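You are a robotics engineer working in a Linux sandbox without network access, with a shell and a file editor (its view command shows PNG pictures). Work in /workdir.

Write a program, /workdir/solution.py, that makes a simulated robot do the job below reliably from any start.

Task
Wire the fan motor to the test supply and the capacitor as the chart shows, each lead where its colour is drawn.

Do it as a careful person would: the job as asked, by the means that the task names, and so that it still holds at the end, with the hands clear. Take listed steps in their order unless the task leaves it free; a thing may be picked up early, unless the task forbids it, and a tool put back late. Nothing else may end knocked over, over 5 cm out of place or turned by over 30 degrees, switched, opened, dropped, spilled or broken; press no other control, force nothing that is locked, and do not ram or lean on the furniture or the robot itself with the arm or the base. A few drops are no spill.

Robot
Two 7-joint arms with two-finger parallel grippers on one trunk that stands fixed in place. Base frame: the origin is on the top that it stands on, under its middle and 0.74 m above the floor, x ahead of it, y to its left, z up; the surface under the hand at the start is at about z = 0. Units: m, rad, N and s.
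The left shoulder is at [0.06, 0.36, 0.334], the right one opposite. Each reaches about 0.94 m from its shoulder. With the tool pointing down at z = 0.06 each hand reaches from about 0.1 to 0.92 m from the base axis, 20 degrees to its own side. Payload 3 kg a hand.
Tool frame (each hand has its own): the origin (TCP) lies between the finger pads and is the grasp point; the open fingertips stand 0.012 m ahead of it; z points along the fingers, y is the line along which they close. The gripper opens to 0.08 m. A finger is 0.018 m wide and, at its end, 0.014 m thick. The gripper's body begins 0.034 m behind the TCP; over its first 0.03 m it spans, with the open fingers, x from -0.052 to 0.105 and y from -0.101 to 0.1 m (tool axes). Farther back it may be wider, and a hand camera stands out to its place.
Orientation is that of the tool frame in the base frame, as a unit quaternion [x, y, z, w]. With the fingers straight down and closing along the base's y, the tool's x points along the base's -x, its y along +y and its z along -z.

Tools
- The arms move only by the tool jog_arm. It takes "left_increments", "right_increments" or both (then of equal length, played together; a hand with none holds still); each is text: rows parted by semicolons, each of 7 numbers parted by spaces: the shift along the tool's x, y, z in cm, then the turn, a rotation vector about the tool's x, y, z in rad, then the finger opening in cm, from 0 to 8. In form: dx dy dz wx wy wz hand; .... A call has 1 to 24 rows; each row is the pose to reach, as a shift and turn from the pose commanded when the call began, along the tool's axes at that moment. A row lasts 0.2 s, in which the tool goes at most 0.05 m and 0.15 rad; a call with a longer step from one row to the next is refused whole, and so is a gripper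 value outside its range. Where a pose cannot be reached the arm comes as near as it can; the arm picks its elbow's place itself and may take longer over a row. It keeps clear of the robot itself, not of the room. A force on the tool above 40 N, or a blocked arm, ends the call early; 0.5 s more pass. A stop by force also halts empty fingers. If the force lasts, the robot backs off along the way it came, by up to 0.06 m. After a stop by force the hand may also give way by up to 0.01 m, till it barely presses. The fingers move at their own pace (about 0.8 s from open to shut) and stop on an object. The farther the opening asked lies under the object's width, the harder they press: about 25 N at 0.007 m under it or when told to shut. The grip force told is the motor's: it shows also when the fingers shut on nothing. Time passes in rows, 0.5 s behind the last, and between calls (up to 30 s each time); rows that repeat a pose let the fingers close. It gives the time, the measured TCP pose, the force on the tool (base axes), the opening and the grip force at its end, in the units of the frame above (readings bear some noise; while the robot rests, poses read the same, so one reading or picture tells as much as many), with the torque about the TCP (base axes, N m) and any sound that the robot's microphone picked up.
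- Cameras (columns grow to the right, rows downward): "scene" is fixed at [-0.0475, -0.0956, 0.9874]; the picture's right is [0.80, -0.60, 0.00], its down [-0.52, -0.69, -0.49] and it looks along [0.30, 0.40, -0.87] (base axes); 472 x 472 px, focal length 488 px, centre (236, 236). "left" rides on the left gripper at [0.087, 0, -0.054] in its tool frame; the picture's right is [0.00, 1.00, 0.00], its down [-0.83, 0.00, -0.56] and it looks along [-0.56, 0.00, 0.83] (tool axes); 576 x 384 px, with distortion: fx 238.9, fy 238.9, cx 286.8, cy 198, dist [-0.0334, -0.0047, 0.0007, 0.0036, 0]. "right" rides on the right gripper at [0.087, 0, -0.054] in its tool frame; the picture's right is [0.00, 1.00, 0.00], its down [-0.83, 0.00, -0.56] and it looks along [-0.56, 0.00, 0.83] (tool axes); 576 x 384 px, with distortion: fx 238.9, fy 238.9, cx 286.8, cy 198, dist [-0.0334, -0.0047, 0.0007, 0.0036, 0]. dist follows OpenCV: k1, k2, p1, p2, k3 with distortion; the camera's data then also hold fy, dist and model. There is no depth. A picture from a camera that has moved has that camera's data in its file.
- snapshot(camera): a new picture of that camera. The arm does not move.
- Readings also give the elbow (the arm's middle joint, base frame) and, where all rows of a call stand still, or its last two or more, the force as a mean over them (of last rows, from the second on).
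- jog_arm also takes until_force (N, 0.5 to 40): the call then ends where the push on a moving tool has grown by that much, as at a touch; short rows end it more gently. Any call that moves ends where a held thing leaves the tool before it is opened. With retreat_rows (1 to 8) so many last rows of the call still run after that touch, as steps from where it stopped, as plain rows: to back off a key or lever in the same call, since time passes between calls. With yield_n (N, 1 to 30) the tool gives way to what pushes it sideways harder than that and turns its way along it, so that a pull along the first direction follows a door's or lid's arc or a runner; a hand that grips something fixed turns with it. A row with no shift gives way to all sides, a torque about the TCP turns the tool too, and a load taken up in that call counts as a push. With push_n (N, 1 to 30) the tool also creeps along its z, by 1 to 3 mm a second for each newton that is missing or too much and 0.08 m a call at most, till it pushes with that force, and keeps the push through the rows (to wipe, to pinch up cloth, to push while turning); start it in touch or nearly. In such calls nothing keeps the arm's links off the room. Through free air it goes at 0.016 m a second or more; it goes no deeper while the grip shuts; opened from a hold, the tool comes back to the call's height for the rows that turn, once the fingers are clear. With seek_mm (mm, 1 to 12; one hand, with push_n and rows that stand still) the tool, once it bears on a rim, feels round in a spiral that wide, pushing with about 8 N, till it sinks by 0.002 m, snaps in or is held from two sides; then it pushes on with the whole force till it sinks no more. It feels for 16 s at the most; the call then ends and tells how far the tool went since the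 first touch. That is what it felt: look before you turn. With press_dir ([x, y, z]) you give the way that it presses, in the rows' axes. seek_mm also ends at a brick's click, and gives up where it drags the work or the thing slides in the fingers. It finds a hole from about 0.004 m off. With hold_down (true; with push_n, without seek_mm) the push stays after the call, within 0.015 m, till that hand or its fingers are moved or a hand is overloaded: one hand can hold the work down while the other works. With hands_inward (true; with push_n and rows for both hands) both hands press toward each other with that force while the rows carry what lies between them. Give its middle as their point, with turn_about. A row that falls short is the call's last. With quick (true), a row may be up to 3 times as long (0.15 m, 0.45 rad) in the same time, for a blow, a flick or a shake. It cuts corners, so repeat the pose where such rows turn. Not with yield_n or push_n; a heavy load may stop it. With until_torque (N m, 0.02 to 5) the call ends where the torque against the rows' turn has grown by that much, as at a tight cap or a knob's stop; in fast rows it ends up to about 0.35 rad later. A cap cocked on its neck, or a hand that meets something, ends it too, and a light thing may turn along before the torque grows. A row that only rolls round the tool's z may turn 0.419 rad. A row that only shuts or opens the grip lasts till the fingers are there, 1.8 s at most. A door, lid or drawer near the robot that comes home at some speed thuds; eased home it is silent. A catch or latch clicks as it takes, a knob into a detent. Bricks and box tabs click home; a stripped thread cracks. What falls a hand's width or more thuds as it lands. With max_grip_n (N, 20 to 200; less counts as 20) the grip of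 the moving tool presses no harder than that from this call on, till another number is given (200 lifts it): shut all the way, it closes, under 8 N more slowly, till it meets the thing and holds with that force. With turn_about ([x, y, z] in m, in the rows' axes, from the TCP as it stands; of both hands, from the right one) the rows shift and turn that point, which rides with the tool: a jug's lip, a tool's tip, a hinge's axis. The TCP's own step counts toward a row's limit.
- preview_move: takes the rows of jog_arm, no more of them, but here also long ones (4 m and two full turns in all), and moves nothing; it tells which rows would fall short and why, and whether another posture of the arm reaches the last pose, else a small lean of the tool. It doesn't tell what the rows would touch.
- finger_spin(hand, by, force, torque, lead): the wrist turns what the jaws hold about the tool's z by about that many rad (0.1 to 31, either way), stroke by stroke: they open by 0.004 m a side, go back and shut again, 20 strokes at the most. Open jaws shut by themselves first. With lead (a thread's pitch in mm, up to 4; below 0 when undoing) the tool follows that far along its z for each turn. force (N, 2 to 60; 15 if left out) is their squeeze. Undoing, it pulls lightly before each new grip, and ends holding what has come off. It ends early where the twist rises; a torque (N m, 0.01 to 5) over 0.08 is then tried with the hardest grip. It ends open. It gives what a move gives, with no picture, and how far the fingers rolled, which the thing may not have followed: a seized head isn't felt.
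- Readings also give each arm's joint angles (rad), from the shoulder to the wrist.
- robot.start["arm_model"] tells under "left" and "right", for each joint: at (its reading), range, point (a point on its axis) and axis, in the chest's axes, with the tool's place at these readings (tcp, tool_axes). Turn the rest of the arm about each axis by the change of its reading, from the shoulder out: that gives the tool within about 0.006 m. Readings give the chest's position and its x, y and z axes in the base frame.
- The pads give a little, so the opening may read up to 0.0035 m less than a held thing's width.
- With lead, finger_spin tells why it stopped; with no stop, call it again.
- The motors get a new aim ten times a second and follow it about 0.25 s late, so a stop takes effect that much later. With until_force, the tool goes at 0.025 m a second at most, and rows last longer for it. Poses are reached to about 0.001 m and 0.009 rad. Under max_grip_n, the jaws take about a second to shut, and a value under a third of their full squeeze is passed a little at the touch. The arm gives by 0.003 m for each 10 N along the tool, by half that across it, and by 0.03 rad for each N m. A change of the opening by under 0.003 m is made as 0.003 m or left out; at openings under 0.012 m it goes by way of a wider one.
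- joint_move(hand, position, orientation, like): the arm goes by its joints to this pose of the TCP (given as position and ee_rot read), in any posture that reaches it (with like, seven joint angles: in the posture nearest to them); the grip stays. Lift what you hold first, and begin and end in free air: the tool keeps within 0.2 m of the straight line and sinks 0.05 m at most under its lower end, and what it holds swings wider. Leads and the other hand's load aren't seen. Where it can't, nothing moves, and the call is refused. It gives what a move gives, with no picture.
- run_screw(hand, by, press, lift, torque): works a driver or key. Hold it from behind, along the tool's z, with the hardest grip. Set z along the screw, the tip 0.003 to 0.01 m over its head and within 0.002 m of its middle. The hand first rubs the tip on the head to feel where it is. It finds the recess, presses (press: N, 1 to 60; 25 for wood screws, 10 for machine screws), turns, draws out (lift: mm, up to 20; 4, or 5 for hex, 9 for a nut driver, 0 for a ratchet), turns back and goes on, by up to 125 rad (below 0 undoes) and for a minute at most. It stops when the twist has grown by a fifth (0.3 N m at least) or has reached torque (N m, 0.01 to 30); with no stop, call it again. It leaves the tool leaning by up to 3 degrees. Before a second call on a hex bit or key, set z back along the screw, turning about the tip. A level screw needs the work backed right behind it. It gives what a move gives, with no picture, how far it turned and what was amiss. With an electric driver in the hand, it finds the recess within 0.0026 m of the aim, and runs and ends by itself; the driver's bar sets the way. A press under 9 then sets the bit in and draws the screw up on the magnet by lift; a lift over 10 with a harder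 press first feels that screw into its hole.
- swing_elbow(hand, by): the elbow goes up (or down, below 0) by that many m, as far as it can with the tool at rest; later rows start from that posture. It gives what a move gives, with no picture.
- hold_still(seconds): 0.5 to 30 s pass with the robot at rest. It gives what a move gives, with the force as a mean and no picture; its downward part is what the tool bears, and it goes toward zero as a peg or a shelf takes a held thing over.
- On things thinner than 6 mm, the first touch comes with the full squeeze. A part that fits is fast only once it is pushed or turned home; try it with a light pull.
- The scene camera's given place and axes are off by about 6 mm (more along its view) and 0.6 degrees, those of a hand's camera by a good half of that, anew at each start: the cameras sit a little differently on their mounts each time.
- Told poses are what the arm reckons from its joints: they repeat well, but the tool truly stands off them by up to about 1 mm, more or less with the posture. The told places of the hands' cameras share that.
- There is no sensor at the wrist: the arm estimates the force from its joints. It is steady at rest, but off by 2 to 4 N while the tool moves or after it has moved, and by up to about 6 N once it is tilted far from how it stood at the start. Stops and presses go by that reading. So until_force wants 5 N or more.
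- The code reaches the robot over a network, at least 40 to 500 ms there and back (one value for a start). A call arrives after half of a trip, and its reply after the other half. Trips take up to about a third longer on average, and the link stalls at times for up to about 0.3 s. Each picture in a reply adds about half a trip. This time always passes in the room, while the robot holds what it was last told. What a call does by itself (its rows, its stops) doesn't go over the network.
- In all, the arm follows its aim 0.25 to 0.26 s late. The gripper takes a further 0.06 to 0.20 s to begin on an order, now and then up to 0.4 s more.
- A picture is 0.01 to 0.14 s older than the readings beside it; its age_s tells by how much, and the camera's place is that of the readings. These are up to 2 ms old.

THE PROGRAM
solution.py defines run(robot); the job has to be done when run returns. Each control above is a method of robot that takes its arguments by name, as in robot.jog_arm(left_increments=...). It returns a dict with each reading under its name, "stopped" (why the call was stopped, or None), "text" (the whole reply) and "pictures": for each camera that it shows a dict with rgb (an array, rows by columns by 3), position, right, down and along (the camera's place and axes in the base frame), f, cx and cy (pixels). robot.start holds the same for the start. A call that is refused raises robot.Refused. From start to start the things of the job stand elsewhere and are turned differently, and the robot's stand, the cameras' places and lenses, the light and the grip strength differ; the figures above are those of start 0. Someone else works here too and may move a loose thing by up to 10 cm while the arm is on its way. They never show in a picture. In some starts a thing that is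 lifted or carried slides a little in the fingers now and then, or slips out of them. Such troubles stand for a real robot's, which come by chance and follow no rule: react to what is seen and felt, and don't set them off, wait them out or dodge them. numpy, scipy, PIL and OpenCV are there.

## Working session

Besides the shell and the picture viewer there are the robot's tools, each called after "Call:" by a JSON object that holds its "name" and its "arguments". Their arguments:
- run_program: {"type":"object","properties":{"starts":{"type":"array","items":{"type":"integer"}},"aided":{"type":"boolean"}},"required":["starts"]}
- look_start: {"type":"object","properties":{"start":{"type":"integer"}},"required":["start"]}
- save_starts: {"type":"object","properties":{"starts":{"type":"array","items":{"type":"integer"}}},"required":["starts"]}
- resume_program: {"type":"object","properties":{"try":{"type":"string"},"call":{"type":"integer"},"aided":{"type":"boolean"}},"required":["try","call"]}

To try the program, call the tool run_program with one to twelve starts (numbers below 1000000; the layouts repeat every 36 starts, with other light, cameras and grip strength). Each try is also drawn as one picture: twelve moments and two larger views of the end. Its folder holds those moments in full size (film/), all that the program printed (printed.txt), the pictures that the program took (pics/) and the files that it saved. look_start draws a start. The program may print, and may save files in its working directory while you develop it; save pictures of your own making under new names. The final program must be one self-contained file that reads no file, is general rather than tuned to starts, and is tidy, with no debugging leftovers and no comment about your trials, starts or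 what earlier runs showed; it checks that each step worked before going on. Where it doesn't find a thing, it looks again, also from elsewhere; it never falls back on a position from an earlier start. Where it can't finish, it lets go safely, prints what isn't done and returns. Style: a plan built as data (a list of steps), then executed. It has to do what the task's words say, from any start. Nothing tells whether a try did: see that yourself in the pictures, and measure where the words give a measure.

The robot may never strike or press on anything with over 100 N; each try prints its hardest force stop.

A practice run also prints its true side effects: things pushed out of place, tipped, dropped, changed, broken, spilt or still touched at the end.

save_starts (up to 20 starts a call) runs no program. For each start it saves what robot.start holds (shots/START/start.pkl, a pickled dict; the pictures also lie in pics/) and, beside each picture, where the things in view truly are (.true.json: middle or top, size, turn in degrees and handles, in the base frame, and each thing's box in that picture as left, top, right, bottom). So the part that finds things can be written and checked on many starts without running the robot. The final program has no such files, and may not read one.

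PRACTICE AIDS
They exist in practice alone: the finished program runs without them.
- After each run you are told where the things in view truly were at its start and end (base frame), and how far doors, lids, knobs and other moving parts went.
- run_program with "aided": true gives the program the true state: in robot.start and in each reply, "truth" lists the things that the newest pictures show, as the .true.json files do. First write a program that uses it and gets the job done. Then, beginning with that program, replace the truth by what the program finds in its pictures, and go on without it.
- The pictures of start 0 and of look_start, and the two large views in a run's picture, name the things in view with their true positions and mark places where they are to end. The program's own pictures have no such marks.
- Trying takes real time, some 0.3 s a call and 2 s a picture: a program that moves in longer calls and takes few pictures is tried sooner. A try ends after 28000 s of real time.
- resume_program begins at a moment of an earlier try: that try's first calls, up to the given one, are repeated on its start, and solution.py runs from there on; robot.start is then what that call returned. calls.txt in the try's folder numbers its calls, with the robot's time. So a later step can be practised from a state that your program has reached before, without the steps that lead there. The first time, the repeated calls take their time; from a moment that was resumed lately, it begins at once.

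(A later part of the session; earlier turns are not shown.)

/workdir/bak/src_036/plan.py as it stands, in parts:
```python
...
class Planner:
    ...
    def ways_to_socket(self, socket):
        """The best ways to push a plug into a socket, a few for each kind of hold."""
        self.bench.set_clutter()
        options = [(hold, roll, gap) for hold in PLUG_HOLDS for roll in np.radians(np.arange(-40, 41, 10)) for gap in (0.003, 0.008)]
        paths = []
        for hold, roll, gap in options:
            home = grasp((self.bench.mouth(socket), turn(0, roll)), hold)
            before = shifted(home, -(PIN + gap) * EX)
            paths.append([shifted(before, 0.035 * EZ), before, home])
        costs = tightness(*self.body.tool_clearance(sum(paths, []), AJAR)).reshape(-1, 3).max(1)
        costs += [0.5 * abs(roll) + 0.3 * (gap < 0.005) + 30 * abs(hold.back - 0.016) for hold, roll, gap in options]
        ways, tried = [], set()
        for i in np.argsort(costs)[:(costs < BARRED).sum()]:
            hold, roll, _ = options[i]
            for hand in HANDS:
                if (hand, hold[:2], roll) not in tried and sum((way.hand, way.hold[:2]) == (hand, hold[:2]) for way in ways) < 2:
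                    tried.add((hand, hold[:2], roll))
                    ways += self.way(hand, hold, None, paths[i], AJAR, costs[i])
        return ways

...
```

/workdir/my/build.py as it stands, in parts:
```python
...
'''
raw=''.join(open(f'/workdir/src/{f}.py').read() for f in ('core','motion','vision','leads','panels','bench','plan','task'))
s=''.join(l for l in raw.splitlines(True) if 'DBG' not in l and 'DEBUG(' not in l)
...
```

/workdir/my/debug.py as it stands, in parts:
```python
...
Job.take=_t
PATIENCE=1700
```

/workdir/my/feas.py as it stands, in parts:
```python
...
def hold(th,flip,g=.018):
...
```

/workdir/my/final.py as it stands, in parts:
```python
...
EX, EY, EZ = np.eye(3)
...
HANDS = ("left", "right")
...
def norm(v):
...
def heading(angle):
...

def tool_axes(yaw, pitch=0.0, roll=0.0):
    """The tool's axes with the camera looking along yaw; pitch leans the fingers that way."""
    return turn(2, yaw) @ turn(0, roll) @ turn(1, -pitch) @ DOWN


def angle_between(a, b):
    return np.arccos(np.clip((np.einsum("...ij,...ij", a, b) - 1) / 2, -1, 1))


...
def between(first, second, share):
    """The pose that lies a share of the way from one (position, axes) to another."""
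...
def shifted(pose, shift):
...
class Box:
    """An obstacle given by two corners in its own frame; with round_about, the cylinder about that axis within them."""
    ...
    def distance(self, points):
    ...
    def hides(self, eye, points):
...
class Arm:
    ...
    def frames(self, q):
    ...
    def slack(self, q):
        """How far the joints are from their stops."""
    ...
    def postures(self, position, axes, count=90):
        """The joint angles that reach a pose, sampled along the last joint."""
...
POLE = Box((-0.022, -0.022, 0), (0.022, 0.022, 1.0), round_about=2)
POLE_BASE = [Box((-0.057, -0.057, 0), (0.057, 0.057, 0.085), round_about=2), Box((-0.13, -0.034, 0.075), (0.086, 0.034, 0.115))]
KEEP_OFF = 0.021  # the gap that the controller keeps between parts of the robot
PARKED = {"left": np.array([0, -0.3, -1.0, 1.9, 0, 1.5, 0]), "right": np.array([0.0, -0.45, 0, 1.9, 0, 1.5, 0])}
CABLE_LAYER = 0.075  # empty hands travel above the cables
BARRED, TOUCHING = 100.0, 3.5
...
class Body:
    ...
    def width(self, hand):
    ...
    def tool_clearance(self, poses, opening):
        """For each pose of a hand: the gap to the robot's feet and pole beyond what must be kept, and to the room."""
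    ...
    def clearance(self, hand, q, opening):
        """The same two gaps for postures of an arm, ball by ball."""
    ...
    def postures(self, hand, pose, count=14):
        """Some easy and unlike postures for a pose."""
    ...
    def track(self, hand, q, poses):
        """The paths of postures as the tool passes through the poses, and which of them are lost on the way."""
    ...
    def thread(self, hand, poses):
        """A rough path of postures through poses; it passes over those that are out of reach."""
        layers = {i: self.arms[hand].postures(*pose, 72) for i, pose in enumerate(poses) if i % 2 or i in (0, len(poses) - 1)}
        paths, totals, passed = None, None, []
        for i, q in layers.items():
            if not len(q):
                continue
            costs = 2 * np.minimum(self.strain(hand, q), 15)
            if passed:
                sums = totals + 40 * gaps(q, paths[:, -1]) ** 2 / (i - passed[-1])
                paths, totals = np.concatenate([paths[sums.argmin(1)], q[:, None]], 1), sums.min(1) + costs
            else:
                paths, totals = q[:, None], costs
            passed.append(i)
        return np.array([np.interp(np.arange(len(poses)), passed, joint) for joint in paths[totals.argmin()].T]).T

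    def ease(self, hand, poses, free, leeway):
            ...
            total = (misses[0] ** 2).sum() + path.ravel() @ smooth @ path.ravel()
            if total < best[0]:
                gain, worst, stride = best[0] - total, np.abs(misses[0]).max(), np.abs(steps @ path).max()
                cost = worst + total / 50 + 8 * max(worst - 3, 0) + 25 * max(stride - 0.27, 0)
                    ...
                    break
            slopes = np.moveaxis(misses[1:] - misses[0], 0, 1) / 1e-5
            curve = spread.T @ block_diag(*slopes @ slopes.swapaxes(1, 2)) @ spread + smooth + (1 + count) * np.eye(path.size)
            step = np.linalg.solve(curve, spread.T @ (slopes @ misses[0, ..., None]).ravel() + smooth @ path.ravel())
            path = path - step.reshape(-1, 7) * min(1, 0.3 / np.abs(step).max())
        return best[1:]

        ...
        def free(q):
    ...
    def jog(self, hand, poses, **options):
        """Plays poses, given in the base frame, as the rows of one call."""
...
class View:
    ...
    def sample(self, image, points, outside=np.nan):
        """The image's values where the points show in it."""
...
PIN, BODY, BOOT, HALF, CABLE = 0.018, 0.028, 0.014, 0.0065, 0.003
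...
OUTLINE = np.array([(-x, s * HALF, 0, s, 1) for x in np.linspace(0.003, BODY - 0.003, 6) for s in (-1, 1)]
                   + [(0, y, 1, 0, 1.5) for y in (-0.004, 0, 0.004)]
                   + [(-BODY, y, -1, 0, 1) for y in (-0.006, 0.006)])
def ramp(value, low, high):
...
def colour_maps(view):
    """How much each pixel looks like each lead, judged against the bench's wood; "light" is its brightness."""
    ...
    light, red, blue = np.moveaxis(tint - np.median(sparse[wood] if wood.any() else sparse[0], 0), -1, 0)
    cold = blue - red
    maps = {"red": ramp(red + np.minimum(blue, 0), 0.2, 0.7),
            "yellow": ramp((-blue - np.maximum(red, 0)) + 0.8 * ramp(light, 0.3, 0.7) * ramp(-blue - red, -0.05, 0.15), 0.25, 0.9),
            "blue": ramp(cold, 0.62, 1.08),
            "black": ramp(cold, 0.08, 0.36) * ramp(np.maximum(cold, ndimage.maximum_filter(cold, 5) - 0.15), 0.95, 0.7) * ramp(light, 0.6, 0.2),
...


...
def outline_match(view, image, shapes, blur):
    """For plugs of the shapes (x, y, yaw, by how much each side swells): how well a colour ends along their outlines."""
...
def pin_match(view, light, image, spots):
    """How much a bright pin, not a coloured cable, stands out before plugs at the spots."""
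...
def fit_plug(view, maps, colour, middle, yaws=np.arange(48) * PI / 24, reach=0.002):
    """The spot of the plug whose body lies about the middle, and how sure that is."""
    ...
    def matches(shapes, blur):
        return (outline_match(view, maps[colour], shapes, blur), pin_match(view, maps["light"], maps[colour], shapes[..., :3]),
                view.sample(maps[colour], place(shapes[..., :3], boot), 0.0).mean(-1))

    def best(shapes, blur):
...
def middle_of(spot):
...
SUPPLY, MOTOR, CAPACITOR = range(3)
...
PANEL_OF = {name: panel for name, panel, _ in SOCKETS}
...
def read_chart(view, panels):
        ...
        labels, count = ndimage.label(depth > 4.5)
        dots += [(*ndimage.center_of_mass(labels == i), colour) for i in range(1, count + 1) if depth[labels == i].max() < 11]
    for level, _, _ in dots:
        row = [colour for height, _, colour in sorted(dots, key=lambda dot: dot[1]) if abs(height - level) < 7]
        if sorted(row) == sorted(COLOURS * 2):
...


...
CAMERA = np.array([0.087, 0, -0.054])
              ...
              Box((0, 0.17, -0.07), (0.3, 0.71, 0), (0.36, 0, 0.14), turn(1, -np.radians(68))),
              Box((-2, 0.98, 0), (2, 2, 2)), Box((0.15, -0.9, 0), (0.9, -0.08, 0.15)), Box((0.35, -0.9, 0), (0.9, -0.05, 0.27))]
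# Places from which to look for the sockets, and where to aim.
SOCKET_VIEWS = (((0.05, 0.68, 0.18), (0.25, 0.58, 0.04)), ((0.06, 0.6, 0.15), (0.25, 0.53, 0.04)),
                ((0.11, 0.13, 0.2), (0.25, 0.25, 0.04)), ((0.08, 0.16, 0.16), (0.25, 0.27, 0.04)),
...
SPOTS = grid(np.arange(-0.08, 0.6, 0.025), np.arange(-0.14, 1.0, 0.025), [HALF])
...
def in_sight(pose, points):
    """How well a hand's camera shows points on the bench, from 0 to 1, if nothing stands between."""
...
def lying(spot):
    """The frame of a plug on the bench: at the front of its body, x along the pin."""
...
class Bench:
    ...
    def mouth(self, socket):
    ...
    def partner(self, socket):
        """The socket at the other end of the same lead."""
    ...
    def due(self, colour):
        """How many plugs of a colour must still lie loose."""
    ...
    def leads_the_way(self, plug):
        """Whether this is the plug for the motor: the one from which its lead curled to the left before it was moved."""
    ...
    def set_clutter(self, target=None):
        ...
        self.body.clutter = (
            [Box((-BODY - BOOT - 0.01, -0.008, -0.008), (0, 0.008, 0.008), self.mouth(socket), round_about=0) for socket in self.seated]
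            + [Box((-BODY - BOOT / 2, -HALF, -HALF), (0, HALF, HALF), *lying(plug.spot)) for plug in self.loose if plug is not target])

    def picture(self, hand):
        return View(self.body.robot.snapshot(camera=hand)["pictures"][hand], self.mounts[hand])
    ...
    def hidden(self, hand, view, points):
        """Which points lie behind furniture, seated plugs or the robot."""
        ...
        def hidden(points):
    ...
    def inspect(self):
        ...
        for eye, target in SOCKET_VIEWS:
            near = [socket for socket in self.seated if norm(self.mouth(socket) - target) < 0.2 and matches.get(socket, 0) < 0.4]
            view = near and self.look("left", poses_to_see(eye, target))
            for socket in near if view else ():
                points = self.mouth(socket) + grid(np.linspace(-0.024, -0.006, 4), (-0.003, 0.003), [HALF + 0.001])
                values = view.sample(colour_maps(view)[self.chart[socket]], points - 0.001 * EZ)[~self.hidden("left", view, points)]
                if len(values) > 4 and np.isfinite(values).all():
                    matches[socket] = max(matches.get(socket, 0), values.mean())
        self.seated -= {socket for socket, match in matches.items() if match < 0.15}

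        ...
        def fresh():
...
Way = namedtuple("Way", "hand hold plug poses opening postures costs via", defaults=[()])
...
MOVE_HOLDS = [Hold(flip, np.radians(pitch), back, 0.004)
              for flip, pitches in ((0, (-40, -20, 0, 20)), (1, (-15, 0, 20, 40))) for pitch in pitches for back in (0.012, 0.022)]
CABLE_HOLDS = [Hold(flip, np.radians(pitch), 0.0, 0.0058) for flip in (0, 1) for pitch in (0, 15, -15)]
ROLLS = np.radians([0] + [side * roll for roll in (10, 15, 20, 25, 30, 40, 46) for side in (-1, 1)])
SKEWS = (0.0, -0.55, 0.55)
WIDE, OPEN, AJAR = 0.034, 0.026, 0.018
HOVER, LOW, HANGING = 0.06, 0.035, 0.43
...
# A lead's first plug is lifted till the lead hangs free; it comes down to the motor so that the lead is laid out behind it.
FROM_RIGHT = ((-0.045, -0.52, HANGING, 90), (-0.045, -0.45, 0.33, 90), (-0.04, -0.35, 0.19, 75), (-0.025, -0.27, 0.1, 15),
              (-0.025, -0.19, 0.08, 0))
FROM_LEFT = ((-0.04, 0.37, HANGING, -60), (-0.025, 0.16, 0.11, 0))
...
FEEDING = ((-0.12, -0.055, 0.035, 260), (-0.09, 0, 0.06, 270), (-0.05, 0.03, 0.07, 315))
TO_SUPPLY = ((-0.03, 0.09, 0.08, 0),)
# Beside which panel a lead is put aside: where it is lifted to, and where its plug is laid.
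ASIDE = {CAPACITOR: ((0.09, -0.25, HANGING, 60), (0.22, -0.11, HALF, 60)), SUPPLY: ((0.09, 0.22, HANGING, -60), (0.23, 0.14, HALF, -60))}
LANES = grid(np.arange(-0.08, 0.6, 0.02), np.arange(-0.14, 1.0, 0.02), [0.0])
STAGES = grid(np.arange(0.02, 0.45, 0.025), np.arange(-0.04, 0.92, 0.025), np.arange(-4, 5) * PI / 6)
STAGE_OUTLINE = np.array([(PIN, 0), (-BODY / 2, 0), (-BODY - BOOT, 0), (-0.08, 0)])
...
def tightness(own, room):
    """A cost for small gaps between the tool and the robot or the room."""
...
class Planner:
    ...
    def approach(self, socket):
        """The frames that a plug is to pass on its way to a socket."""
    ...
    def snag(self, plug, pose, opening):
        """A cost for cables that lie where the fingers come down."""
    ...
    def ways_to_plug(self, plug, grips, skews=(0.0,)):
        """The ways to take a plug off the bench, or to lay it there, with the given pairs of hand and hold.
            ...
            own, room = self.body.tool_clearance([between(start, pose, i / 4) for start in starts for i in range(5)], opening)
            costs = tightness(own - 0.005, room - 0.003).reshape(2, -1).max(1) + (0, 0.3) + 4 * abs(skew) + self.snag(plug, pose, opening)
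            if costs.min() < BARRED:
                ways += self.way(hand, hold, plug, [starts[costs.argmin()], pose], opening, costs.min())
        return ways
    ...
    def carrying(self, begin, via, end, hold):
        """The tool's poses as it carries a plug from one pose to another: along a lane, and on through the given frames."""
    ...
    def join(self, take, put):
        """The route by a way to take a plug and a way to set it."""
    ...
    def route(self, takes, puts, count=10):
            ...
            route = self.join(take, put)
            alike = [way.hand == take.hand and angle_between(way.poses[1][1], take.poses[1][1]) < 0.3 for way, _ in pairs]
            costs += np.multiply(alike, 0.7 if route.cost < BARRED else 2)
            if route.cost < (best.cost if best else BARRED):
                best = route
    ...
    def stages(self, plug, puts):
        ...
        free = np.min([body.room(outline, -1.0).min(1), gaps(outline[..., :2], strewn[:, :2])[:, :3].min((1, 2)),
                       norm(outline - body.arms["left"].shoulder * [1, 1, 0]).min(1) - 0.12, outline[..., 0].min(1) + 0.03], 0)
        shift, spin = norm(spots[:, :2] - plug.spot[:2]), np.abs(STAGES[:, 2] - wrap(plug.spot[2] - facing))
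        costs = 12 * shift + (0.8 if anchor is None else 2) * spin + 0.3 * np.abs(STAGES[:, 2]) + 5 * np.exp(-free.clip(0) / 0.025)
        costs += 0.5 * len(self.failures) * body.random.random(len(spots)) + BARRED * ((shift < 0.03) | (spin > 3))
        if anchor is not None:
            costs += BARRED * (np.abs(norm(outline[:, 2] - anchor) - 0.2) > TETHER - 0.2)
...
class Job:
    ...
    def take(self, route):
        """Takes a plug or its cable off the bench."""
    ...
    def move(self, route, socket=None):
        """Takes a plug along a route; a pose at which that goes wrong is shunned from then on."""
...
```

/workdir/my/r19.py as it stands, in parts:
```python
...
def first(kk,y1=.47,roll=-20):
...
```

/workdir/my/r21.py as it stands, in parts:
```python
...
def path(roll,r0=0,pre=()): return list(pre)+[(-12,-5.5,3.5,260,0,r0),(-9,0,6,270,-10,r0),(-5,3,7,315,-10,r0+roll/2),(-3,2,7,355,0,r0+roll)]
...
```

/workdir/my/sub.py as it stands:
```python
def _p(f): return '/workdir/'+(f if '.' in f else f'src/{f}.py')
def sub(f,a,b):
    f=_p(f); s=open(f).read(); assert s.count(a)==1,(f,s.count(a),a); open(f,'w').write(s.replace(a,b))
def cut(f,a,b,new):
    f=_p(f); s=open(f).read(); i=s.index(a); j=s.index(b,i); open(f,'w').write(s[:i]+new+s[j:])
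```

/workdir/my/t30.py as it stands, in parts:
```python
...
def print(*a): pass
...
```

```bash
cd /workdir && export OMP_NUM_THREADS=1 && cp -r src bak/src_054c && cat > /tmp/wrap.py <<'EOF'
R={}
def r(f,n,t): R.setdefault(f,{})[n]=t.strip('\n')+'\n'
r('motion',6,'''
POLE_BASE = [Box((-0.057, -0.057, 0), (0.057, 0.057, 0.085), round_about=2),
             Box((-0.13, -0.034, 0.075), (0.086, 0.034, 0.115))]''')
r('motion',32,'''
        """Takes in the reply to a move. After a knock the arm feels its way, and after a few it stops for good."""''')
r('motion',52,'''
        boxes = POLE_BASE + self.furniture + self.clutter
        return np.min([points[..., 2] - floor] + [box.distance(points) for box in boxes], 0)''')
r('motion',102,'''
        """How hard paths press on their bounds, from 0 to TOUCHING and on; the tool counts at its free poses only."""''')
r('motion',111,'''
        layers = {i: self.arms[hand].postures(*pose, 72)
                  for i, pose in enumerate(poses) if i % 2 or i in (0, len(poses) - 1)}''')
r('motion',134,'''
        blend = np.vstack([nodes, nodes[legs] + 0.5 * steps[legs], nodes[legs[-1:]] + 0.8 * steps[legs[-1:]]])''')
r('motion',153,'''
            curve = spread.T @ block_diag(*slopes @ slopes.swapaxes(1, 2)) @ spread + smooth
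            curve += (1 + count) * np.eye(path.size)''')
r('motion',165,'''
            spaces = *self.clearance(hand, q, self.width(hand)), heights
            return np.array([gap.min(1) for gap in spaces] + [0.1 * arm.slack(q)])''')
r('motion',327,'''
            stopped = self.jog(hand, part, until_force=until_force)["stopped"]
            if stopped or norm(self.pose(hand)[0] - part[-1][0]) > 0.02:''')
r('motion',329,'''
        position, axes = self.pose(hand)
        return norm(position - poses[-1][0]) < 0.0025 and angle_between(axes, poses[-1][1]) < 0.04''')
r('vision',83,'''
        design = np.c_[spokes[clear] @ np.cross(EZ, normal), spokes[clear, 2], np.ones(clear.sum())]
        found = radii[peak][clear]''')
r('leads',39,'''
            "yellow": ramp(-blue - np.maximum(red, 0) + 0.8 * glare, 0.25, 0.9),''')
r('leads',37,'''
    cold = blue - red
    coldest = np.maximum(cold, ndimage.maximum_filter(cold, 5) - 0.15)
    glare = ramp(light, 0.3, 0.7) * ramp(-blue - red, -0.05, 0.15)''')
r('leads',41,'''
            "black": ramp(cold, 0.08, 0.36) * ramp(coldest, 0.95, 0.7) * ramp(light, 0.6, 0.2),''')
r('leads',49,'''
    x = spots[..., :1] + cos * points[:, 0] - sin * points[:, 1]
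    y = spots[..., 1:2] + sin * points[:, 0] + cos * points[:, 1]''')
r('leads',54,'''
    """For plugs of the shapes (x, y, yaw, swelling of each side): how well a colour ends along their outlines."""''')
r('leads',58,'''
    facing = np.sign(np.einsum("...i,...i", normal, view.position - edge))
    edge[..., 2] -= (HALF - 0.0015 * np.abs(OUTLINE[:, 3])) * facing''')
r('leads',66,'''
    bright, coloured = (view.sample(values, points, 0.0).reshape(*spots.shape[:-1], 4, 5) for values in (light, image))''')
r('leads',77,'''
        return (outline_match(view, maps[colour], shapes, blur),
                pin_match(view, maps["light"], maps[colour], shapes[..., :3]),''')
r('leads',93,'''
    # The shaded end face shows little colour, so the body seems to end early.
    spot = spot + heading(spot[2]) * (0.0012 + 0.003 * np.clip(slant, -1, 0.7))''')
r('leads',106,'''
    fits = [fit_plug(view, maps, colour, points[i, j, :2]) for i, j in peaks[:12]]
    for spot, sure in sorted(fits, key=lambda fit: -fit[1]):''')
r('leads',124,'''
    """Spots a centimetre apart along the cable that leaves a plug, as far as it shows; they point to the plug."""''')
r('leads',134,'''
        cells = np.round(steps[order] / [0.0012, 0.0012, 0.1])
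        kept = order[np.sort(np.unique(cells, axis=0, return_index=True)[1])[:60]]''')
r('panels',111,'''
        dots += [(*ndimage.center_of_mass(labels == i), colour)
                 for i in range(1, count + 1) if depth[labels == i].max() < 11]''')
r('bench',10,'''
              Box((-2, 0.98, 0), (2, 2, 2)),
              Box((0.15, -0.9, 0), (0.9, -0.08, 0.15)), Box((0.35, -0.9, 0), (0.9, -0.05, 0.27))]''')
r('bench',33,'''
    for shift in np.array([(0, 0, 0), (0, 0, 2), (0, 2, 0), (0, 3, 3), (-3, 3, 5)]) * [0.01, 0.01 * outward, 0.01]:''')
r('bench',90,'''
        """Whether this is the plug for the motor: the one from which its lead, as first found, curls to the left."""''')
r('bench',100,'''
            [Box((-BODY - BOOT - 0.01, -0.008, -0.008), (0, 0.008, 0.008), self.mouth(socket), round_about=0)
             for socket in self.seated]''')
r('bench',101,'''
            + [Box((-BODY - BOOT / 2, -HALF, -HALF), (0, HALF, HALF), *lying(plug.spot))
               for plug in self.loose if plug is not target])''')
r('bench',170,'''
        screens = body.furniture + POLE_BASE + [POLE] + seated
        return behind | np.any([box.hides(view.position, points) for box in screens], 0)''')
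r('bench',200,'''
            near = [socket for socket in self.seated
                    if norm(self.mouth(socket) - target) < 0.2 and matches.get(socket, 0) < 0.4]''')
r('bench',204,'''
                values = view.sample(colour_maps(view)[self.chart[socket]], points - 0.001 * EZ)
                values = values[~self.hidden("left", view, points)]''')
r('bench',218,'''
            roomy = np.flatnonzero((own > 0.03) & (room > 0.02))
            self.outlooks += [(poses[i], in_sight(poses[i], SPOTS) * clear) for i in roomy]''')
r('bench',241,'''
            enough = any(count >= (2 if self.leads_the_way(plug) else 6) for plug in fresh())
            if enough or len(fresh()) == self.due(colour):''')
r('bench',248,'''
            outlooks = [(pose, shows) for pose, shows in outlooks
                        if norm(pose[0] + pose[1] @ CAMERA - view.position) > 0.04]''')
r('plan',19,'''
              for flip, pitches in ((0, (-40, -20, 0, 20)), (1, (-15, 0, 20, 40)))
              for pitch in pitches for back in (0.012, 0.022)]''')
r('plan',26,'''
# A lead's first plug is lifted till the lead hangs free, and comes down to the motor with the lead laid out behind it.''')
r('plan',27,'''
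FROM_RIGHT = ((-0.045, -0.52, HANGING, 90), (-0.045, -0.45, 0.33, 90), (-0.04, -0.35, 0.19, 75),''')
r('plan',28,'''
              (-0.025, -0.27, 0.1, 15), (-0.025, -0.19, 0.08, 0))''')
r('plan',34,'''
ASIDE = {CAPACITOR: ((0.09, -0.25, HANGING, 60), (0.22, -0.11, HALF, 60)),
         SUPPLY: ((0.09, 0.22, HANGING, -60), (0.23, 0.14, HALF, -60))}''')
r('plan',79,'''
            passed = [between(a, b, share) for a, b in zip(poses, poses[1:]) for share in (0, 0.5, 1)]
            paths, lost = body.track(hand, q, passed)''')
r('plan',82,'''
        fit = costs < BARRED
        return [Way(hand, hold, plug, poses, opening, q[fit], costs[fit])] if fit.any() else []''')
r('plan',90,'''
        to_motor = FROM_LEFT if PANEL_OF[partner] == SUPPLY else FROM_RIGHT
        stations = {SUPPLY: TO_SUPPLY, CAPACITOR: FEEDING, MOTOR: to_motor}[panel]''')
r('plan',112,'''
                alike = sum((way.hand, way.hold[:2]) == (hand, hold[:2]) for way in ways)
                if (hand, hold[:2], roll) not in tried and alike < 2:''')
r('plan',114,'''
                    ways += self.way(hand, hold, None, paths[i], AJAR, costs[i])''')
r('plan',115,'''
        return [way._replace(via=self.approach(socket)) for way in ways]''')
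r('plan',123,'''
            foreign = aside >= 0.008 * (lead.colour == plug.colour)
            cost += 3 * ((along < 0.015) & (aside < opening / 2 + 0.016) & foreign).any()''')
r('plan',134,'''
            descents = [between(start, pose, i / 4) for start in starts for i in range(5)]
            own, room = self.body.tool_clearance(descents, opening)''')
r('plan',135,'''
            costs = tightness(own - 0.005, room - 0.003).reshape(2, -1).max(1) + (0, 0.3)
            costs += 4 * abs(skew) + self.snag(plug, pose, opening)''')
r('plan',148,'''
            grips = [(hand, hold._replace(site=site)) for hand in HANDS for hold in CABLE_HOLDS]
            found = self.ways_to_plug(plug, grips)''')
r('plan',156,'''
        """The gaps that a carried plug must keep: to the room, to the air over the motor, and the slack in its lead."""''')
r('plan',187,'''
        """The tool's poses as it carries a plug from one pose to another: along a lane, then through the frames."""''')
r('plan',196,'''
        legs = [norm(b[0] - a[0]) / 0.03 + angle_between(a[1], b[1]) / 0.2 for a, b in zip(frames, frames[1:])]
        effort, numbers = np.cumsum([0] + legs), np.linspace(0, len(frames) - 1.000001, len(frames))''')
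r('plan',197,'''
        marks = np.interp(np.linspace(0, effort[-1], int(effort[-1]) + 3), effort, numbers)''')
r('plan',204,'''
        begin, end = between(*take.poses, 0.55), between(*put.poses[:2], 0.55 if put.plug else 0.2)
        carried = self.carrying(begin, put.via, end, take.hold)''')
r('plan',225,'''
            alike = [way.hand == take.hand and angle_between(way.poses[1][1], take.poses[1][1]) < 0.3
                     for way, _ in pairs]''')
r('plan',245,'''
                       norm(outline - body.arms["left"].shoulder * [1, 1, 0]).min(1) - 0.12,
                       outline[..., 0].min(1) + 0.03], 0)''')
r('plan',247,'''
        costs = 12 * shift + (0.8 if anchor is None else 2) * spin + 0.3 * np.abs(STAGES[:, 2])
        costs += 5 * np.exp(-free.clip(0) / 0.025)''')
r('task',29,'''
            yaws = spot[2] + np.arange(-3, 4) * 0.12
            found, sure = fit_plug(view, colour_maps(view), colour, middle_of(spot)[:2], yaws, 0.014)''')
r('task',97,'''
        poses = [shifted(pose, shift) for shift in shifts]
        body.jog(hand, poses, push_n=force, press_dir=(EX @ pose[1]).tolist(), **options)''')
r('task',150,'''
        """Pushes till the plug snaps in: steadily, then harder, then with a wiggle. A grip that slides is renewed."""''')
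r('task',247,'''
        clear = all(plug.spot[0] > face - 0.02 and (plug.cable[:, 0] > face - 0.08).all() for plug in plugs)
        if clear or self.bench.partner(socket) in self.bench.seated:''')
r('task',256,'''
        """What can be done toward seating a plug, the most direct first. After some tries either plug will do."""''')
for f,d in R.items():
    L=open(f'/workdir/src/{f}.py').readlines()
    for n,t in d.items():
        if len(L[n-1])<=121: print(f,n,L[n-1].rstrip())
        L[n-1]=t
    open(f'/workdir/src/{f}.py','w').write(''.join(L))
exec(open('/workdir/my/sub.py').read())
cut('core','def tool_axes','def angle_between','')
EOF
python /tmp/wrap.py && python my/build.py && awk 'length>120' my/final.py; cat my/t62.py | head -30; timeout 400 python my/t30.py 1 11 19 25
```

```text
leads 37     cold = blue - red
plan 28               (-0.025, -0.19, 0.08, 0))
plan 115         return ways
1827 lines; longest 120
# detection benchmark on aided snapshots
exec(open('/workdir/my/t60.py').read().split("if __name__")[0])
from multiprocessing import Pool
def one(f):
    run=f.split('/')[-2]; n=int(f.split('snap')[1][:-4]); j,s,v=restore(run,n); b=j.bench; hand=s['hand']
    if not s['truth']: return []
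    m=colour_maps(v); out=[]
    hid=lambda P:b.hidden(hand,v,P)|(norm(P-v.position)>.5)
    for c in filter(b.due,COLOURS):
        T=[t for t in s['truth'] if t['name']==c+' plug' and t['centre'][2]<.02]
        F=find_plugs(v,m,c,hid,.3); used=set()
        for t in T:
            P=np.array(t['centre']); k=[i for i,(sp,su) in enumerate(F) if norm((middle_of(sp)-P)[:2])<.012]; used|=set(k)
            sight=(in_sight(j.body.pose(hand),P[None])*~hid(P[None]))[0]
            if k:
                sp,su=F[k[0]]; d=(place(sp,np.array([(-.012,0)]))[0]-P)@turn(2,sp[2]); e=np.degrees(wrap(2*(sp[2]-np.radians(t.get('yaw',0)+90)))/2)
                out.append((run,n,c,'T',sight,su,d[0]*1e3,d[1]*1e3,e,P[2],tuple(sp)))
            elif sight>.2: out.append((run,n,c,'T',sight,0,0,0,0,P[2],(P[0],P[1],0)))
        out+=[(run,n,c,'F',(in_sight(j.body.pose(hand),middle_of(sp)[None]))[0],su,0,0,0,0,tuple(sp)) for i,(sp,su) in enumerate(F) if i not in used]
    return out
if __name__=='__main__':
    fs=sorted(glob.glob('/workdir/runs/04[34]_*/snap*.pkl')); 
    with Pool(2) as p: R=sum(p.map(one,fs,8),[])
    pickle.dump(R,open(f'/workdir/my/det_{sys.argv[1]}.pkl','wb'))
    for c in COLOURS:
        T=np.array([r[4:10] for r in R if r[2]==c and r[3]=='T' and r[4]>.2]); F=np.array([r[5] for r in R if r[2]==c and r[3]=='F']); g=T[:,1]>.6
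        print(c,len(T),'sure pct',np.percentile(T[:,1],[1,3,10,50]).round(2),'<.6',(~g).sum(),'<.48',(T[:,1]<.48).sum(),'err mean',T[g,2:5].mean(0).round(2),'sd',np.percentile(np.abs(T[g,2:5]),[70,97],axis=0).T.round(1).tolist(),'| F>.48',(F>.48).sum(),'>.6',(F>.6).sum(),'rolled',np.sort(T[T[:,5]>.0078,1])[:5].round(2))
1 LIN STAGE r0/20:7 | STA r1/0/20s:13 | aside l0/20:1 | COM l0/25/-10:4 | MAI l1/20/-15:5 49s
11 LIN r1/0/20:15 | STA r1/0/40:9 | MAI l0/5/-10s:8 25s
19 LIN STAGE r0/0c:9 | STA r1/0/20:10 | COM l0/25/-10:4 | MAI l1/20/-15:6 66s
25 COM l1/35/-25s:8 | MAI l0/5/-15:9 20s
```

```bash
cd /workdir && sed -i 's/^PATIENCE=1700/PATIENCE=3000/' my/debug.py && python my/build.py dev && cp -r src bak/src_055
```

```text
1827 lines; longest 120
```

Call:
{"name": "run_program", "arguments": {"starts": [40,82,63,65,104,110,83,133,91,72,73,85]}}

```text
start 40: the program ran to its end; ended at 317 s after 116 calls; force stops 0; side effects: none; picture: runs/055_start40/film.png
truly, at the start (base frame, m): red patch lead middle [0.312, 0.795, 0.003]; red plug middle [0.298, 0.682, 0.007], turned -174.0 degrees; red plug middle [0.35, 0.688, 0.007], turned -174.0 degrees; yellow patch lead middle [0.118, 0.056, 0.003]; blue patch lead middle [0.267, -0.04, 0.003]; blue plug middle [0.307, 0.066, 0.007], turned -34.0 degrees; blue plug middle [0.35, 0.037, 0.007], turned -34.0 degrees
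truly, at the end (base frame, m): black patch lead middle [0.091, 0.533, 0.02]; black plug middle [0.198, 0.5, 0.042], turned -90.0 degrees; black plug middle [0.198, 0.575, 0.042], turned -90.0 degrees; red patch lead middle [0.312, 0.795, 0.003]; red plug middle [0.298, 0.682, 0.007], turned -174.0 degrees; red plug middle [0.35, 0.688, 0.007], turned -174.0 degrees; yellow patch lead middle [0.118, 0.056, 0.003]; yellow plug middle [0.157, 0.163, 0.007], turned -7.0 degrees; blue patch lead middle [0.267, -0.04, 0.003]
no hand can get at LINK
no hand can get at START
no hand can get at MAIN
no hand can get at LINK
no hand can get at START
no hand can get at MAIN
Not wired: LIVE, MAIN, LINK, START, FEED, OUT

start 82: the program ran to its end; ended at 1507 s after 424 calls; force stops 0; side effects: none; picture: runs/055_start82/film.png
truly, at the start (base frame, m): black patch lead middle [0.162, 0.883, 0.003]; black plug middle [0.139, 0.771, 0.007], turned -178.0 degrees; black plug middle [0.191, 0.773, 0.007], turned -178.0 degrees; red patch lead middle [0.354, 0.88, 0.003]; red plug middle [0.349, 0.766, 0.007], turned -169.0 degrees; red plug middle [0.4, 0.776, 0.007], turned -169.0 degrees; yellow patch lead middle [0.093, 0.113, 0.003]; blue patch lead middle [0.235, 0.015, 0.003]; blue plug middle [0.199, 0.123, 0.007], turned 5.0 degrees; blue plug middle [0.251, 0.128, 0.007], turned 5.0 degrees
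truly, at the end (base frame, m): black patch lead middle [0.092, 0.633, 0.019]; black plug middle [0.198, 0.6, 0.042], turned -90.0 degrees; black plug middle [0.198, 0.675, 0.042], turned -90.0 degrees; red patch lead middle [0.095, 0.635, 0.022]; red plug middle [0.198, 0.56, 0.042], turned -90.0 degrees; red plug middle [0.198, 0.715, 0.042], turned -90.0 degrees; yellow patch lead middle [0.474, 0.0, 0.007]; yellow plug middle [0.403, 0.022, 0.007], turned -72.0 degrees; yellow plug middle [0.377, 0.069, 0.007], turned -119.0 degrees; blue patch lead middle [0.38, 0.043, 0.015]; blue plug middle [0.26, -0.028, 0.007], turned -61.0 degrees; blue plug middle [0.421, 0.154, 0.007], turned 144.0 degrees
there is no way to take the blue lead to START
there is no way to take the blue lead to START
there is no way to take the yellow lead to LINK
there is no way to take the blue lead to START
there is no way to take the blue lead to START
Not wired: LINK, START, FEED, OUT

start 63: the program ran to its end; ended at 882 s after 307 calls; force stops 1, the hardest at 41 N; side effects: none; picture: runs/055_start63/film.png
truly, at the start (base frame, m): black patch lead middle [-0.022, 0.818, 0.003]; black plug middle [-0.007, 0.706, 0.007], turned -159.0 degrees; black plug middle [0.041, 0.724, 0.007], turned -159.0 degrees; red patch lead middle [0.2, 0.869, 0.003]; red plug middle [0.132, 0.778, 0.007], turned 156.0 degrees; red plug middle [0.179, 0.757, 0.007], turned 156.0 degrees; yellow patch lead middle [0.013, 0.126, 0.003]; yellow plug middle [0.057, 0.231, 0.007], turned -36.0 degrees; yellow plug middle [0.099, 0.2, 0.007], turned -36.0 degrees; blue patch lead middle [0.308, 0.058, 0.003]; blue plug middle [0.301, 0.172, 0.007], turned -10.0 degrees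; blue plug middle [0.353, 0.163, 0.007], turned -10.0 degrees
truly, at the end (base frame, m): black patch lead middle [0.091, 0.633, 0.019]; black plug middle [0.198, 0.6, 0.042], turned -90.0 degrees; black plug middle [0.198, 0.675, 0.042], turned -90.0 degrees; red patch lead middle [0.095, 0.634, 0.022]; red plug middle [0.198, 0.56, 0.042], turned -90.0 degrees; red plug middle [0.198, 0.715, 0.042], turned -90.0 degrees; yellow patch lead middle [0.151, 0.385, 0.015]; yellow plug middle [0.11, 0.206, 0.007], turned 176.0 degrees; yellow plug middle [0.198, 0.52, 0.042], turned -90.0 degrees; blue patch lead middle [0.308, 0.058, 0.003]; blue plug middle [0.301, 0.172, 0.007], turned -10.0 degrees; blue plug middle [0.353, 0.163, 0.007], turned -10.0 degrees
there is no way to take the yellow lead to LINK
no hand can get at FEED
no hand can get at START
no hand can get at FEED
no hand can get at START
Not wired: START, FEED, OUT

start 65: the program ran to its end; ended at 803 s after 278 calls; force stops 2, the hardest at 42 N; side effects: none; picture: runs/055_start65/film.png
truly, at the start (base frame, m): black patch lead middle [0.08, 0.871, 0.003]; red patch lead middle [0.206, 0.931, 0.003]; red plug middle [0.191, 0.818, 0.007], turned -174.0 degrees; red plug middle [0.243, 0.823, 0.007], turned -174.0 degrees; yellow patch lead middle [0.004, 0.125, 0.003]; yellow plug middle [-0.009, 0.238, 0.007], turned -6.0 degrees; yellow plug middle [0.042, 0.233, 0.007], turned -6.0 degrees; blue patch lead middle [0.24, 0.055, 0.003]; blue plug middle [0.206, 0.164, 0.007], turned 4.0 degrees; blue plug middle [0.258, 0.168, 0.007], turned 4.0 degrees
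truly, at the end (base frame, m): black patch lead middle [0.091, 0.638, 0.019]; black plug middle [0.198, 0.6, 0.042], turned -90.0 degrees; black plug middle [0.198, 0.675, 0.042], turned -90.0 degrees; red patch lead middle [0.095, 0.635, 0.022]; red plug middle [0.198, 0.56, 0.042], turned -90.0 degrees; red plug middle [0.198, 0.715, 0.042], turned -90.0 degrees; yellow patch lead middle [0.143, 0.385, 0.014]; yellow plug middle [0.081, 0.211, 0.007], turned 163.0 degrees; yellow plug middle [0.198, 0.52, 0.042], turned -89.0 degrees; blue patch lead middle [0.24, 0.055, 0.003]; blue plug middle [0.206, 0.164, 0.007], turned 4.0 degrees; blue plug middle [0.258, 0.168, 0.007], turned 4.0 degrees
no hand can get at FEED
no hand can get at START
no hand can get at FEED
no hand can get at START
Not wired: START, FEED, OUT

start 104: the program ran to its end; ended at 557 s after 194 calls; force stops 0; side effects: none; picture: runs/055_start104/film.png
truly, at the start (base frame, m): red patch lead middle [0.275, 0.862, 0.003]; red plug middle [0.33, 0.763, 0.007], turned -164.0 degrees; yellow patch lead middle [0.166, 0.117, 0.003]; yellow plug middle [0.11, 0.208, 0.007], turned 25.0 degrees; yellow plug middle [0.157, 0.23, 0.007], turned 25.0 degrees; blue patch lead middle [0.178, 0.004, 0.003]; blue plug middle [0.229, 0.106, 0.007], turned -40.0 degrees; blue plug middle [0.269, 0.073, 0.007], turned -40.0 degrees
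truly, at the end (base frame, m): black patch lead middle [0.092, 0.583, 0.019]; black plug middle [0.198, 0.55, 0.042], turned -90.0 degrees; black plug middle [0.198, 0.625, 0.042], turned -90.0 degrees; red patch lead middle [0.095, 0.585, 0.022]; red plug middle [0.198, 0.51, 0.042], turned -90.0 degrees; red plug middle [0.198, 0.665, 0.042], turned -90.0 degrees; yellow patch lead middle [0.166, 0.117, 0.003]; yellow plug middle [0.11, 0.208, 0.007], turned 25.0 degrees; yellow plug middle [0.157, 0.23, 0.007], turned 25.0 degrees; blue patch lead middle [0.391, -0.043, 0.003]; blue plug middle [0.245, -0.054, 0.007], turned 78.0 degrees; blue plug middle [0.423, 0.107, 0.008], turned -7.0 degrees
no hand can get at LINK
no hand can get at START
no hand can get at LINK
no hand can get at START
Not wired: LINK, START, FEED, OUT

start 110: the program ran to its end; ended at 1039 s after 359 calls; force stops 2, the hardest at 54 N; side effects: none; picture: runs/055_start110/film.png
truly, at the start (base frame, m): red patch lead middle [0.332, 0.803, 0.003]; red plug middle [0.345, 0.69, 0.007], turned -160.0 degrees; red plug middle [0.394, 0.707, 0.007], turned -160.0 degrees; yellow patch lead middle [0.116, -0.057, 0.003]; blue patch lead middle [0.201, -0.024, 0.003]; blue plug middle [0.192, 0.09, 0.007], turned -9.0 degrees; blue plug middle [0.244, 0.082, 0.007], turned -9.0 degrees
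truly, at the end (base frame, m): black patch lead middle [0.141, 0.531, 0.019]; black plug middle [0.248, 0.5, 0.042], turned -90.0 degrees; black plug middle [0.248, 0.575, 0.042], turned -90.0 degrees; red patch lead middle [0.145, 0.535, 0.022]; red plug middle [0.248, 0.46, 0.042], turned -90.0 degrees; red plug middle [0.248, 0.615, 0.042], turned -90.0 degrees; yellow patch lead middle [0.212, 0.307, 0.016]; yellow plug middle [0.248, 0.195, 0.042], turned -90.0 degrees; yellow plug middle [0.248, 0.42, 0.042], turned -90.0 degrees; blue patch lead middle [0.205, 0.262, 0.018]; blue plug middle [0.248, 0.155, 0.042], turned -90.0 degrees; blue plug middle [0.246, 0.38, 0.042], turned -90.0 degrees
All four leads are plugged in as the chart shows.

start 83: the program ran to its end; ended at 905 s after 320 calls; force stops 1, the hardest at 49 N; side effects: none; picture: runs/055_start83/film.png
truly, at the start (base frame, m): black patch lead middle [0.243, 0.85, 0.003]; black plug middle [0.204, 0.743, 0.007], turned 147.0 degrees; red patch lead middle [0.392, 0.786, 0.003]; red plug middle [0.393, 0.672, 0.007], turned -166.0 degrees; red plug middle [0.443, 0.684, 0.007], turned -166.0 degrees; yellow patch lead middle [0.107, 0.019, 0.003]; yellow plug middle [0.053, 0.119, 0.007], turned 15.0 degrees; yellow plug middle [0.103, 0.133, 0.007], turned 16.0 degrees; blue patch lead middle [0.295, -0.067, 0.003]; blue plug middle [0.292, 0.047, 0.007], turned -12.0 degrees; blue plug middle [0.343, 0.037, 0.007], turned -12.0 degrees
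truly, at the end (base frame, m): black patch lead middle [0.141, 0.533, 0.019]; black plug middle [0.247, 0.5, 0.042], turned -90.0 degrees; black plug middle [0.248, 0.575, 0.042], turned -90.0 degrees; red patch lead middle [0.145, 0.536, 0.023]; red plug middle [0.248, 0.46, 0.042], turned -90.0 degrees; red plug middle [0.248, 0.615, 0.042], turned -90.0 degrees; yellow patch lead middle [0.213, 0.307, 0.016]; yellow plug middle [0.248, 0.195, 0.042], turned -90.0 degrees; yellow plug middle [0.248, 0.42, 0.042], turned -90.0 degrees; blue patch lead middle [0.203, 0.261, 0.018]; blue plug middle [0.248, 0.155, 0.042], turned -91.0 degrees; blue plug middle [0.246, 0.38, 0.042], turned -90.0 degrees
All four leads are plugged in as the chart shows.

start 133: the program ran to its end; ended at 1095 s after 412 calls; force stops 0; side effects: none; picture: runs/055_start133/film.png
truly, at the start (base frame, m): black patch lead middle [0.189, 0.694, 0.003]; black plug middle [0.156, 0.586, 0.007], turned 176.0 degrees; black plug middle [0.208, 0.582, 0.007], turned 176.0 degrees; red patch lead middle [0.342, 0.816, 0.003]; red plug middle [0.309, 0.707, 0.007], turned 176.0 degrees; red plug middle [0.361, 0.704, 0.007], turned 176.0 degrees; yellow patch lead middle [0.247, -0.04, 0.003]; blue patch lead middle [0.338, -0.076, 0.004]; blue plug middle [0.331, 0.026, 0.007], turned -16.0 degrees; blue plug middle [0.388, 0.037, 0.007], turned -14.0 degrees
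truly, at the end (base frame, m): black patch lead middle [0.142, 0.533, 0.019]; black plug middle [0.248, 0.5, 0.042], turned -90.0 degrees; black plug middle [0.248, 0.575, 0.042], turned -90.0 degrees; red patch lead middle [0.145, 0.535, 0.023]; red plug middle [0.248, 0.46, 0.042], turned -90.0 degrees; red plug middle [0.248, 0.615, 0.042], turned -90.0 degrees; yellow patch lead middle [0.206, 0.304, 0.015]; yellow plug middle [0.248, 0.195, 0.042], turned -90.0 degrees; yellow plug middle [0.248, 0.42, 0.042], turned -90.0 degrees; blue patch lead middle [0.172, 0.265, 0.044]; blue plug middle [0.248, 0.155, 0.042], turned 91.0 degrees; blue plug middle [0.248, 0.38, 0.042], turned -90.0 degrees
the plug did not snap into START
All four leads are plugged in as the chart shows.

start 91: the program ran to its end; ended at 970 s after 325 calls; force stops 0; side effects: none; picture: runs/055_start91/film.png
truly, at the start (base frame, m): black patch lead middle [0.201, 0.9, 0.003]; black plug middle [0.175, 0.79, 0.007], turned 180.0 degrees; black plug middle [0.227, 0.789, 0.007], turned 180.0 degrees; red patch lead middle [0.318, 0.888, 0.003]; red plug middle [0.287, 0.778, 0.007], turned 178.0 degrees; red plug middle [0.339, 0.776, 0.007], turned 178.0 degrees; yellow patch lead middle [0.119, 0.148, 0.003]; yellow plug middle [0.159, 0.254, 0.007], turned -34.0 degrees; yellow plug middle [0.202, 0.226, 0.007], turned -34.0 degrees; blue patch lead middle [0.385, -0.01, 0.003]; blue plug middle [0.366, 0.102, 0.007], turned -4.0 degrees; blue plug middle [0.418, 0.098, 0.007], turned -4.0 degrees
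truly, at the end (base frame, m): black patch lead middle [0.141, 0.586, 0.02]; black plug middle [0.248, 0.55, 0.042], turned -90.0 degrees; black plug middle [0.248, 0.625, 0.042], turned -90.0 degrees; red patch lead middle [0.144, 0.585, 0.023]; red plug middle [0.248, 0.51, 0.042], turned -90.0 degrees; red plug middle [0.248, 0.665, 0.042], turned -90.0 degrees; yellow patch lead middle [0.193, 0.348, 0.023]; yellow plug middle [0.248, 0.245, 0.042], turned -90.0 degrees; yellow plug middle [0.248, 0.47, 0.042], turned -90.0 degrees; blue patch lead middle [0.21, 0.318, 0.022]; blue plug middle [0.248, 0.205, 0.042], turned -91.0 degrees; blue plug middle [0.248, 0.43, 0.042], turned -90.0 degrees
All four leads are plugged in as the chart shows.

start 72: the program ran to its end; ended at 998 s after 353 calls; force stops 0; side effects: none; picture: runs/055_start72/film.png
truly, at the start (base frame, m): black patch lead middle [0.058, 0.791, 0.003]; black plug middle [0.081, 0.679, 0.007], turned -155.0 degrees; black plug middle [0.128, 0.701, 0.007], turned -155.0 degrees; red patch lead middle [0.27, 0.871, 0.003]; red plug middle [0.258, 0.757, 0.007], turned -173.0 degrees; red plug middle [0.309, 0.764, 0.007], turned -173.0 degrees; yellow patch lead middle [0.097, -0.016, 0.003]; yellow plug middle [0.117, 0.096, 0.007], turned -23.0 degrees; yellow plug middle [0.165, 0.076, 0.007], turned -23.0 degrees; blue patch lead middle [0.25, 0.132, 0.003]; blue plug middle [0.177, 0.214, 0.007], turned 37.0 degrees; blue plug middle [0.219, 0.245, 0.007], turned 37.0 degrees
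truly, at the end (base frame, m): black patch lead middle [0.141, 0.583, 0.019]; black plug middle [0.248, 0.55, 0.042], turned -90.0 degrees; black plug middle [0.248, 0.625, 0.042], turned -90.0 degrees; red patch lead middle [0.145, 0.584, 0.022]; red plug middle [0.248, 0.51, 0.042], turned -90.0 degrees; red plug middle [0.248, 0.665, 0.042], turned -90.0 degrees; yellow patch lead middle [0.204, 0.351, 0.022]; yellow plug middle [0.248, 0.245, 0.042], turned -90.0 degrees; yellow plug middle [0.248, 0.47, 0.042], turned -90.0 degrees; blue patch lead middle [0.162, 0.311, 0.022]; blue plug middle [0.248, 0.205, 0.042], turned 89.0 degrees; blue plug middle [0.248, 0.43, 0.042], turned -90.0 degrees
All four leads are plugged in as the chart shows.

start 73: the program ran to its end; ended at 1192 s after 368 calls; force stops 0; side effects: none; picture: runs/055_start73/film.png
truly, at the start (base frame, m): black patch lead middle [0.101, 0.829, 0.003]; black plug middle [0.025, 0.738, 0.007], turned 157.0 degrees; black plug middle [0.117, 0.707, 0.007], turned 173.0 degrees; red patch lead middle [0.125, 0.795, 0.004]; red plug middle [0.184, 0.69, 0.007], turned -141.0 degrees; red plug middle [0.217, 0.736, 0.007], turned -139.0 degrees; yellow patch lead middle [0.171, 0.14, 0.003]; yellow plug middle [0.088, 0.217, 0.007], turned 34.0 degrees; blue patch lead middle [0.378, -0.011, 0.003]; blue plug middle [0.298, 0.071, 0.007], turned 31.0 degrees; blue plug middle [0.342, 0.098, 0.007], turned 31.0 degrees
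truly, at the end (base frame, m): black patch lead middle [0.209, 0.621, 0.021]; black plug middle [0.248, 0.55, 0.042], turned 90.0 degrees; black plug middle [0.248, 0.625, 0.042], turned 90.0 degrees; red patch lead middle [0.205, 0.603, 0.023]; red plug middle [0.248, 0.51, 0.042], turned 90.0 degrees; red plug middle [0.248, 0.665, 0.042], turned 90.0 degrees; yellow patch lead middle [0.218, 0.357, 0.024]; yellow plug middle [0.248, 0.245, 0.042], turned -90.0 degrees; yellow plug middle [0.247, 0.47, 0.042], turned -90.0 degrees; blue patch lead middle [0.205, 0.315, 0.018]; blue plug middle [0.248, 0.205, 0.042], turned -91.0 degrees; blue plug middle [0.248, 0.43, 0.042], turned -90.0 degrees
All four leads are plugged in as the chart shows.

start 85: the program ran to its end; ended at 1081 s after 350 calls; force stops 0; side effects: none; picture: runs/055_start85/film.png
truly, at the start (base frame, m): red patch lead middle [0.47, 0.767, 0.003]; red plug middle [0.407, 0.673, 0.007], turned 160.0 degrees; red plug middle [0.455, 0.654, 0.007], turned 159.0 degrees; yellow patch lead middle [0.211, 0.138, 0.003]; blue patch lead middle [0.338, -0.029, 0.003]; blue plug middle [0.298, 0.077, 0.007], turned 8.0 degrees; blue plug middle [0.349, 0.084, 0.007], turned 8.0 degrees
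truly, at the end (base frame, m): black patch lead middle [0.142, 0.583, 0.019]; black plug middle [0.248, 0.55, 0.042], turned -90.0 degrees; black plug middle [0.248, 0.625, 0.042], turned -90.0 degrees; red patch lead middle [0.145, 0.584, 0.022]; red plug middle [0.248, 0.51, 0.042], turned -90.0 degrees; red plug middle [0.248, 0.665, 0.042], turned -90.0 degrees; yellow patch lead middle [0.188, 0.348, 0.022]; yellow plug middle [0.248, 0.245, 0.042], turned -90.0 degrees; yellow plug middle [0.248, 0.47, 0.042], turned -90.0 degrees; blue patch lead middle [0.208, 0.318, 0.022]; blue plug middle [0.248, 0.205, 0.042], turned -91.0 degrees; blue plug middle [0.248, 0.43, 0.042], turned -90.0 degrees
All four leads are plugged in as the chart shows.
```

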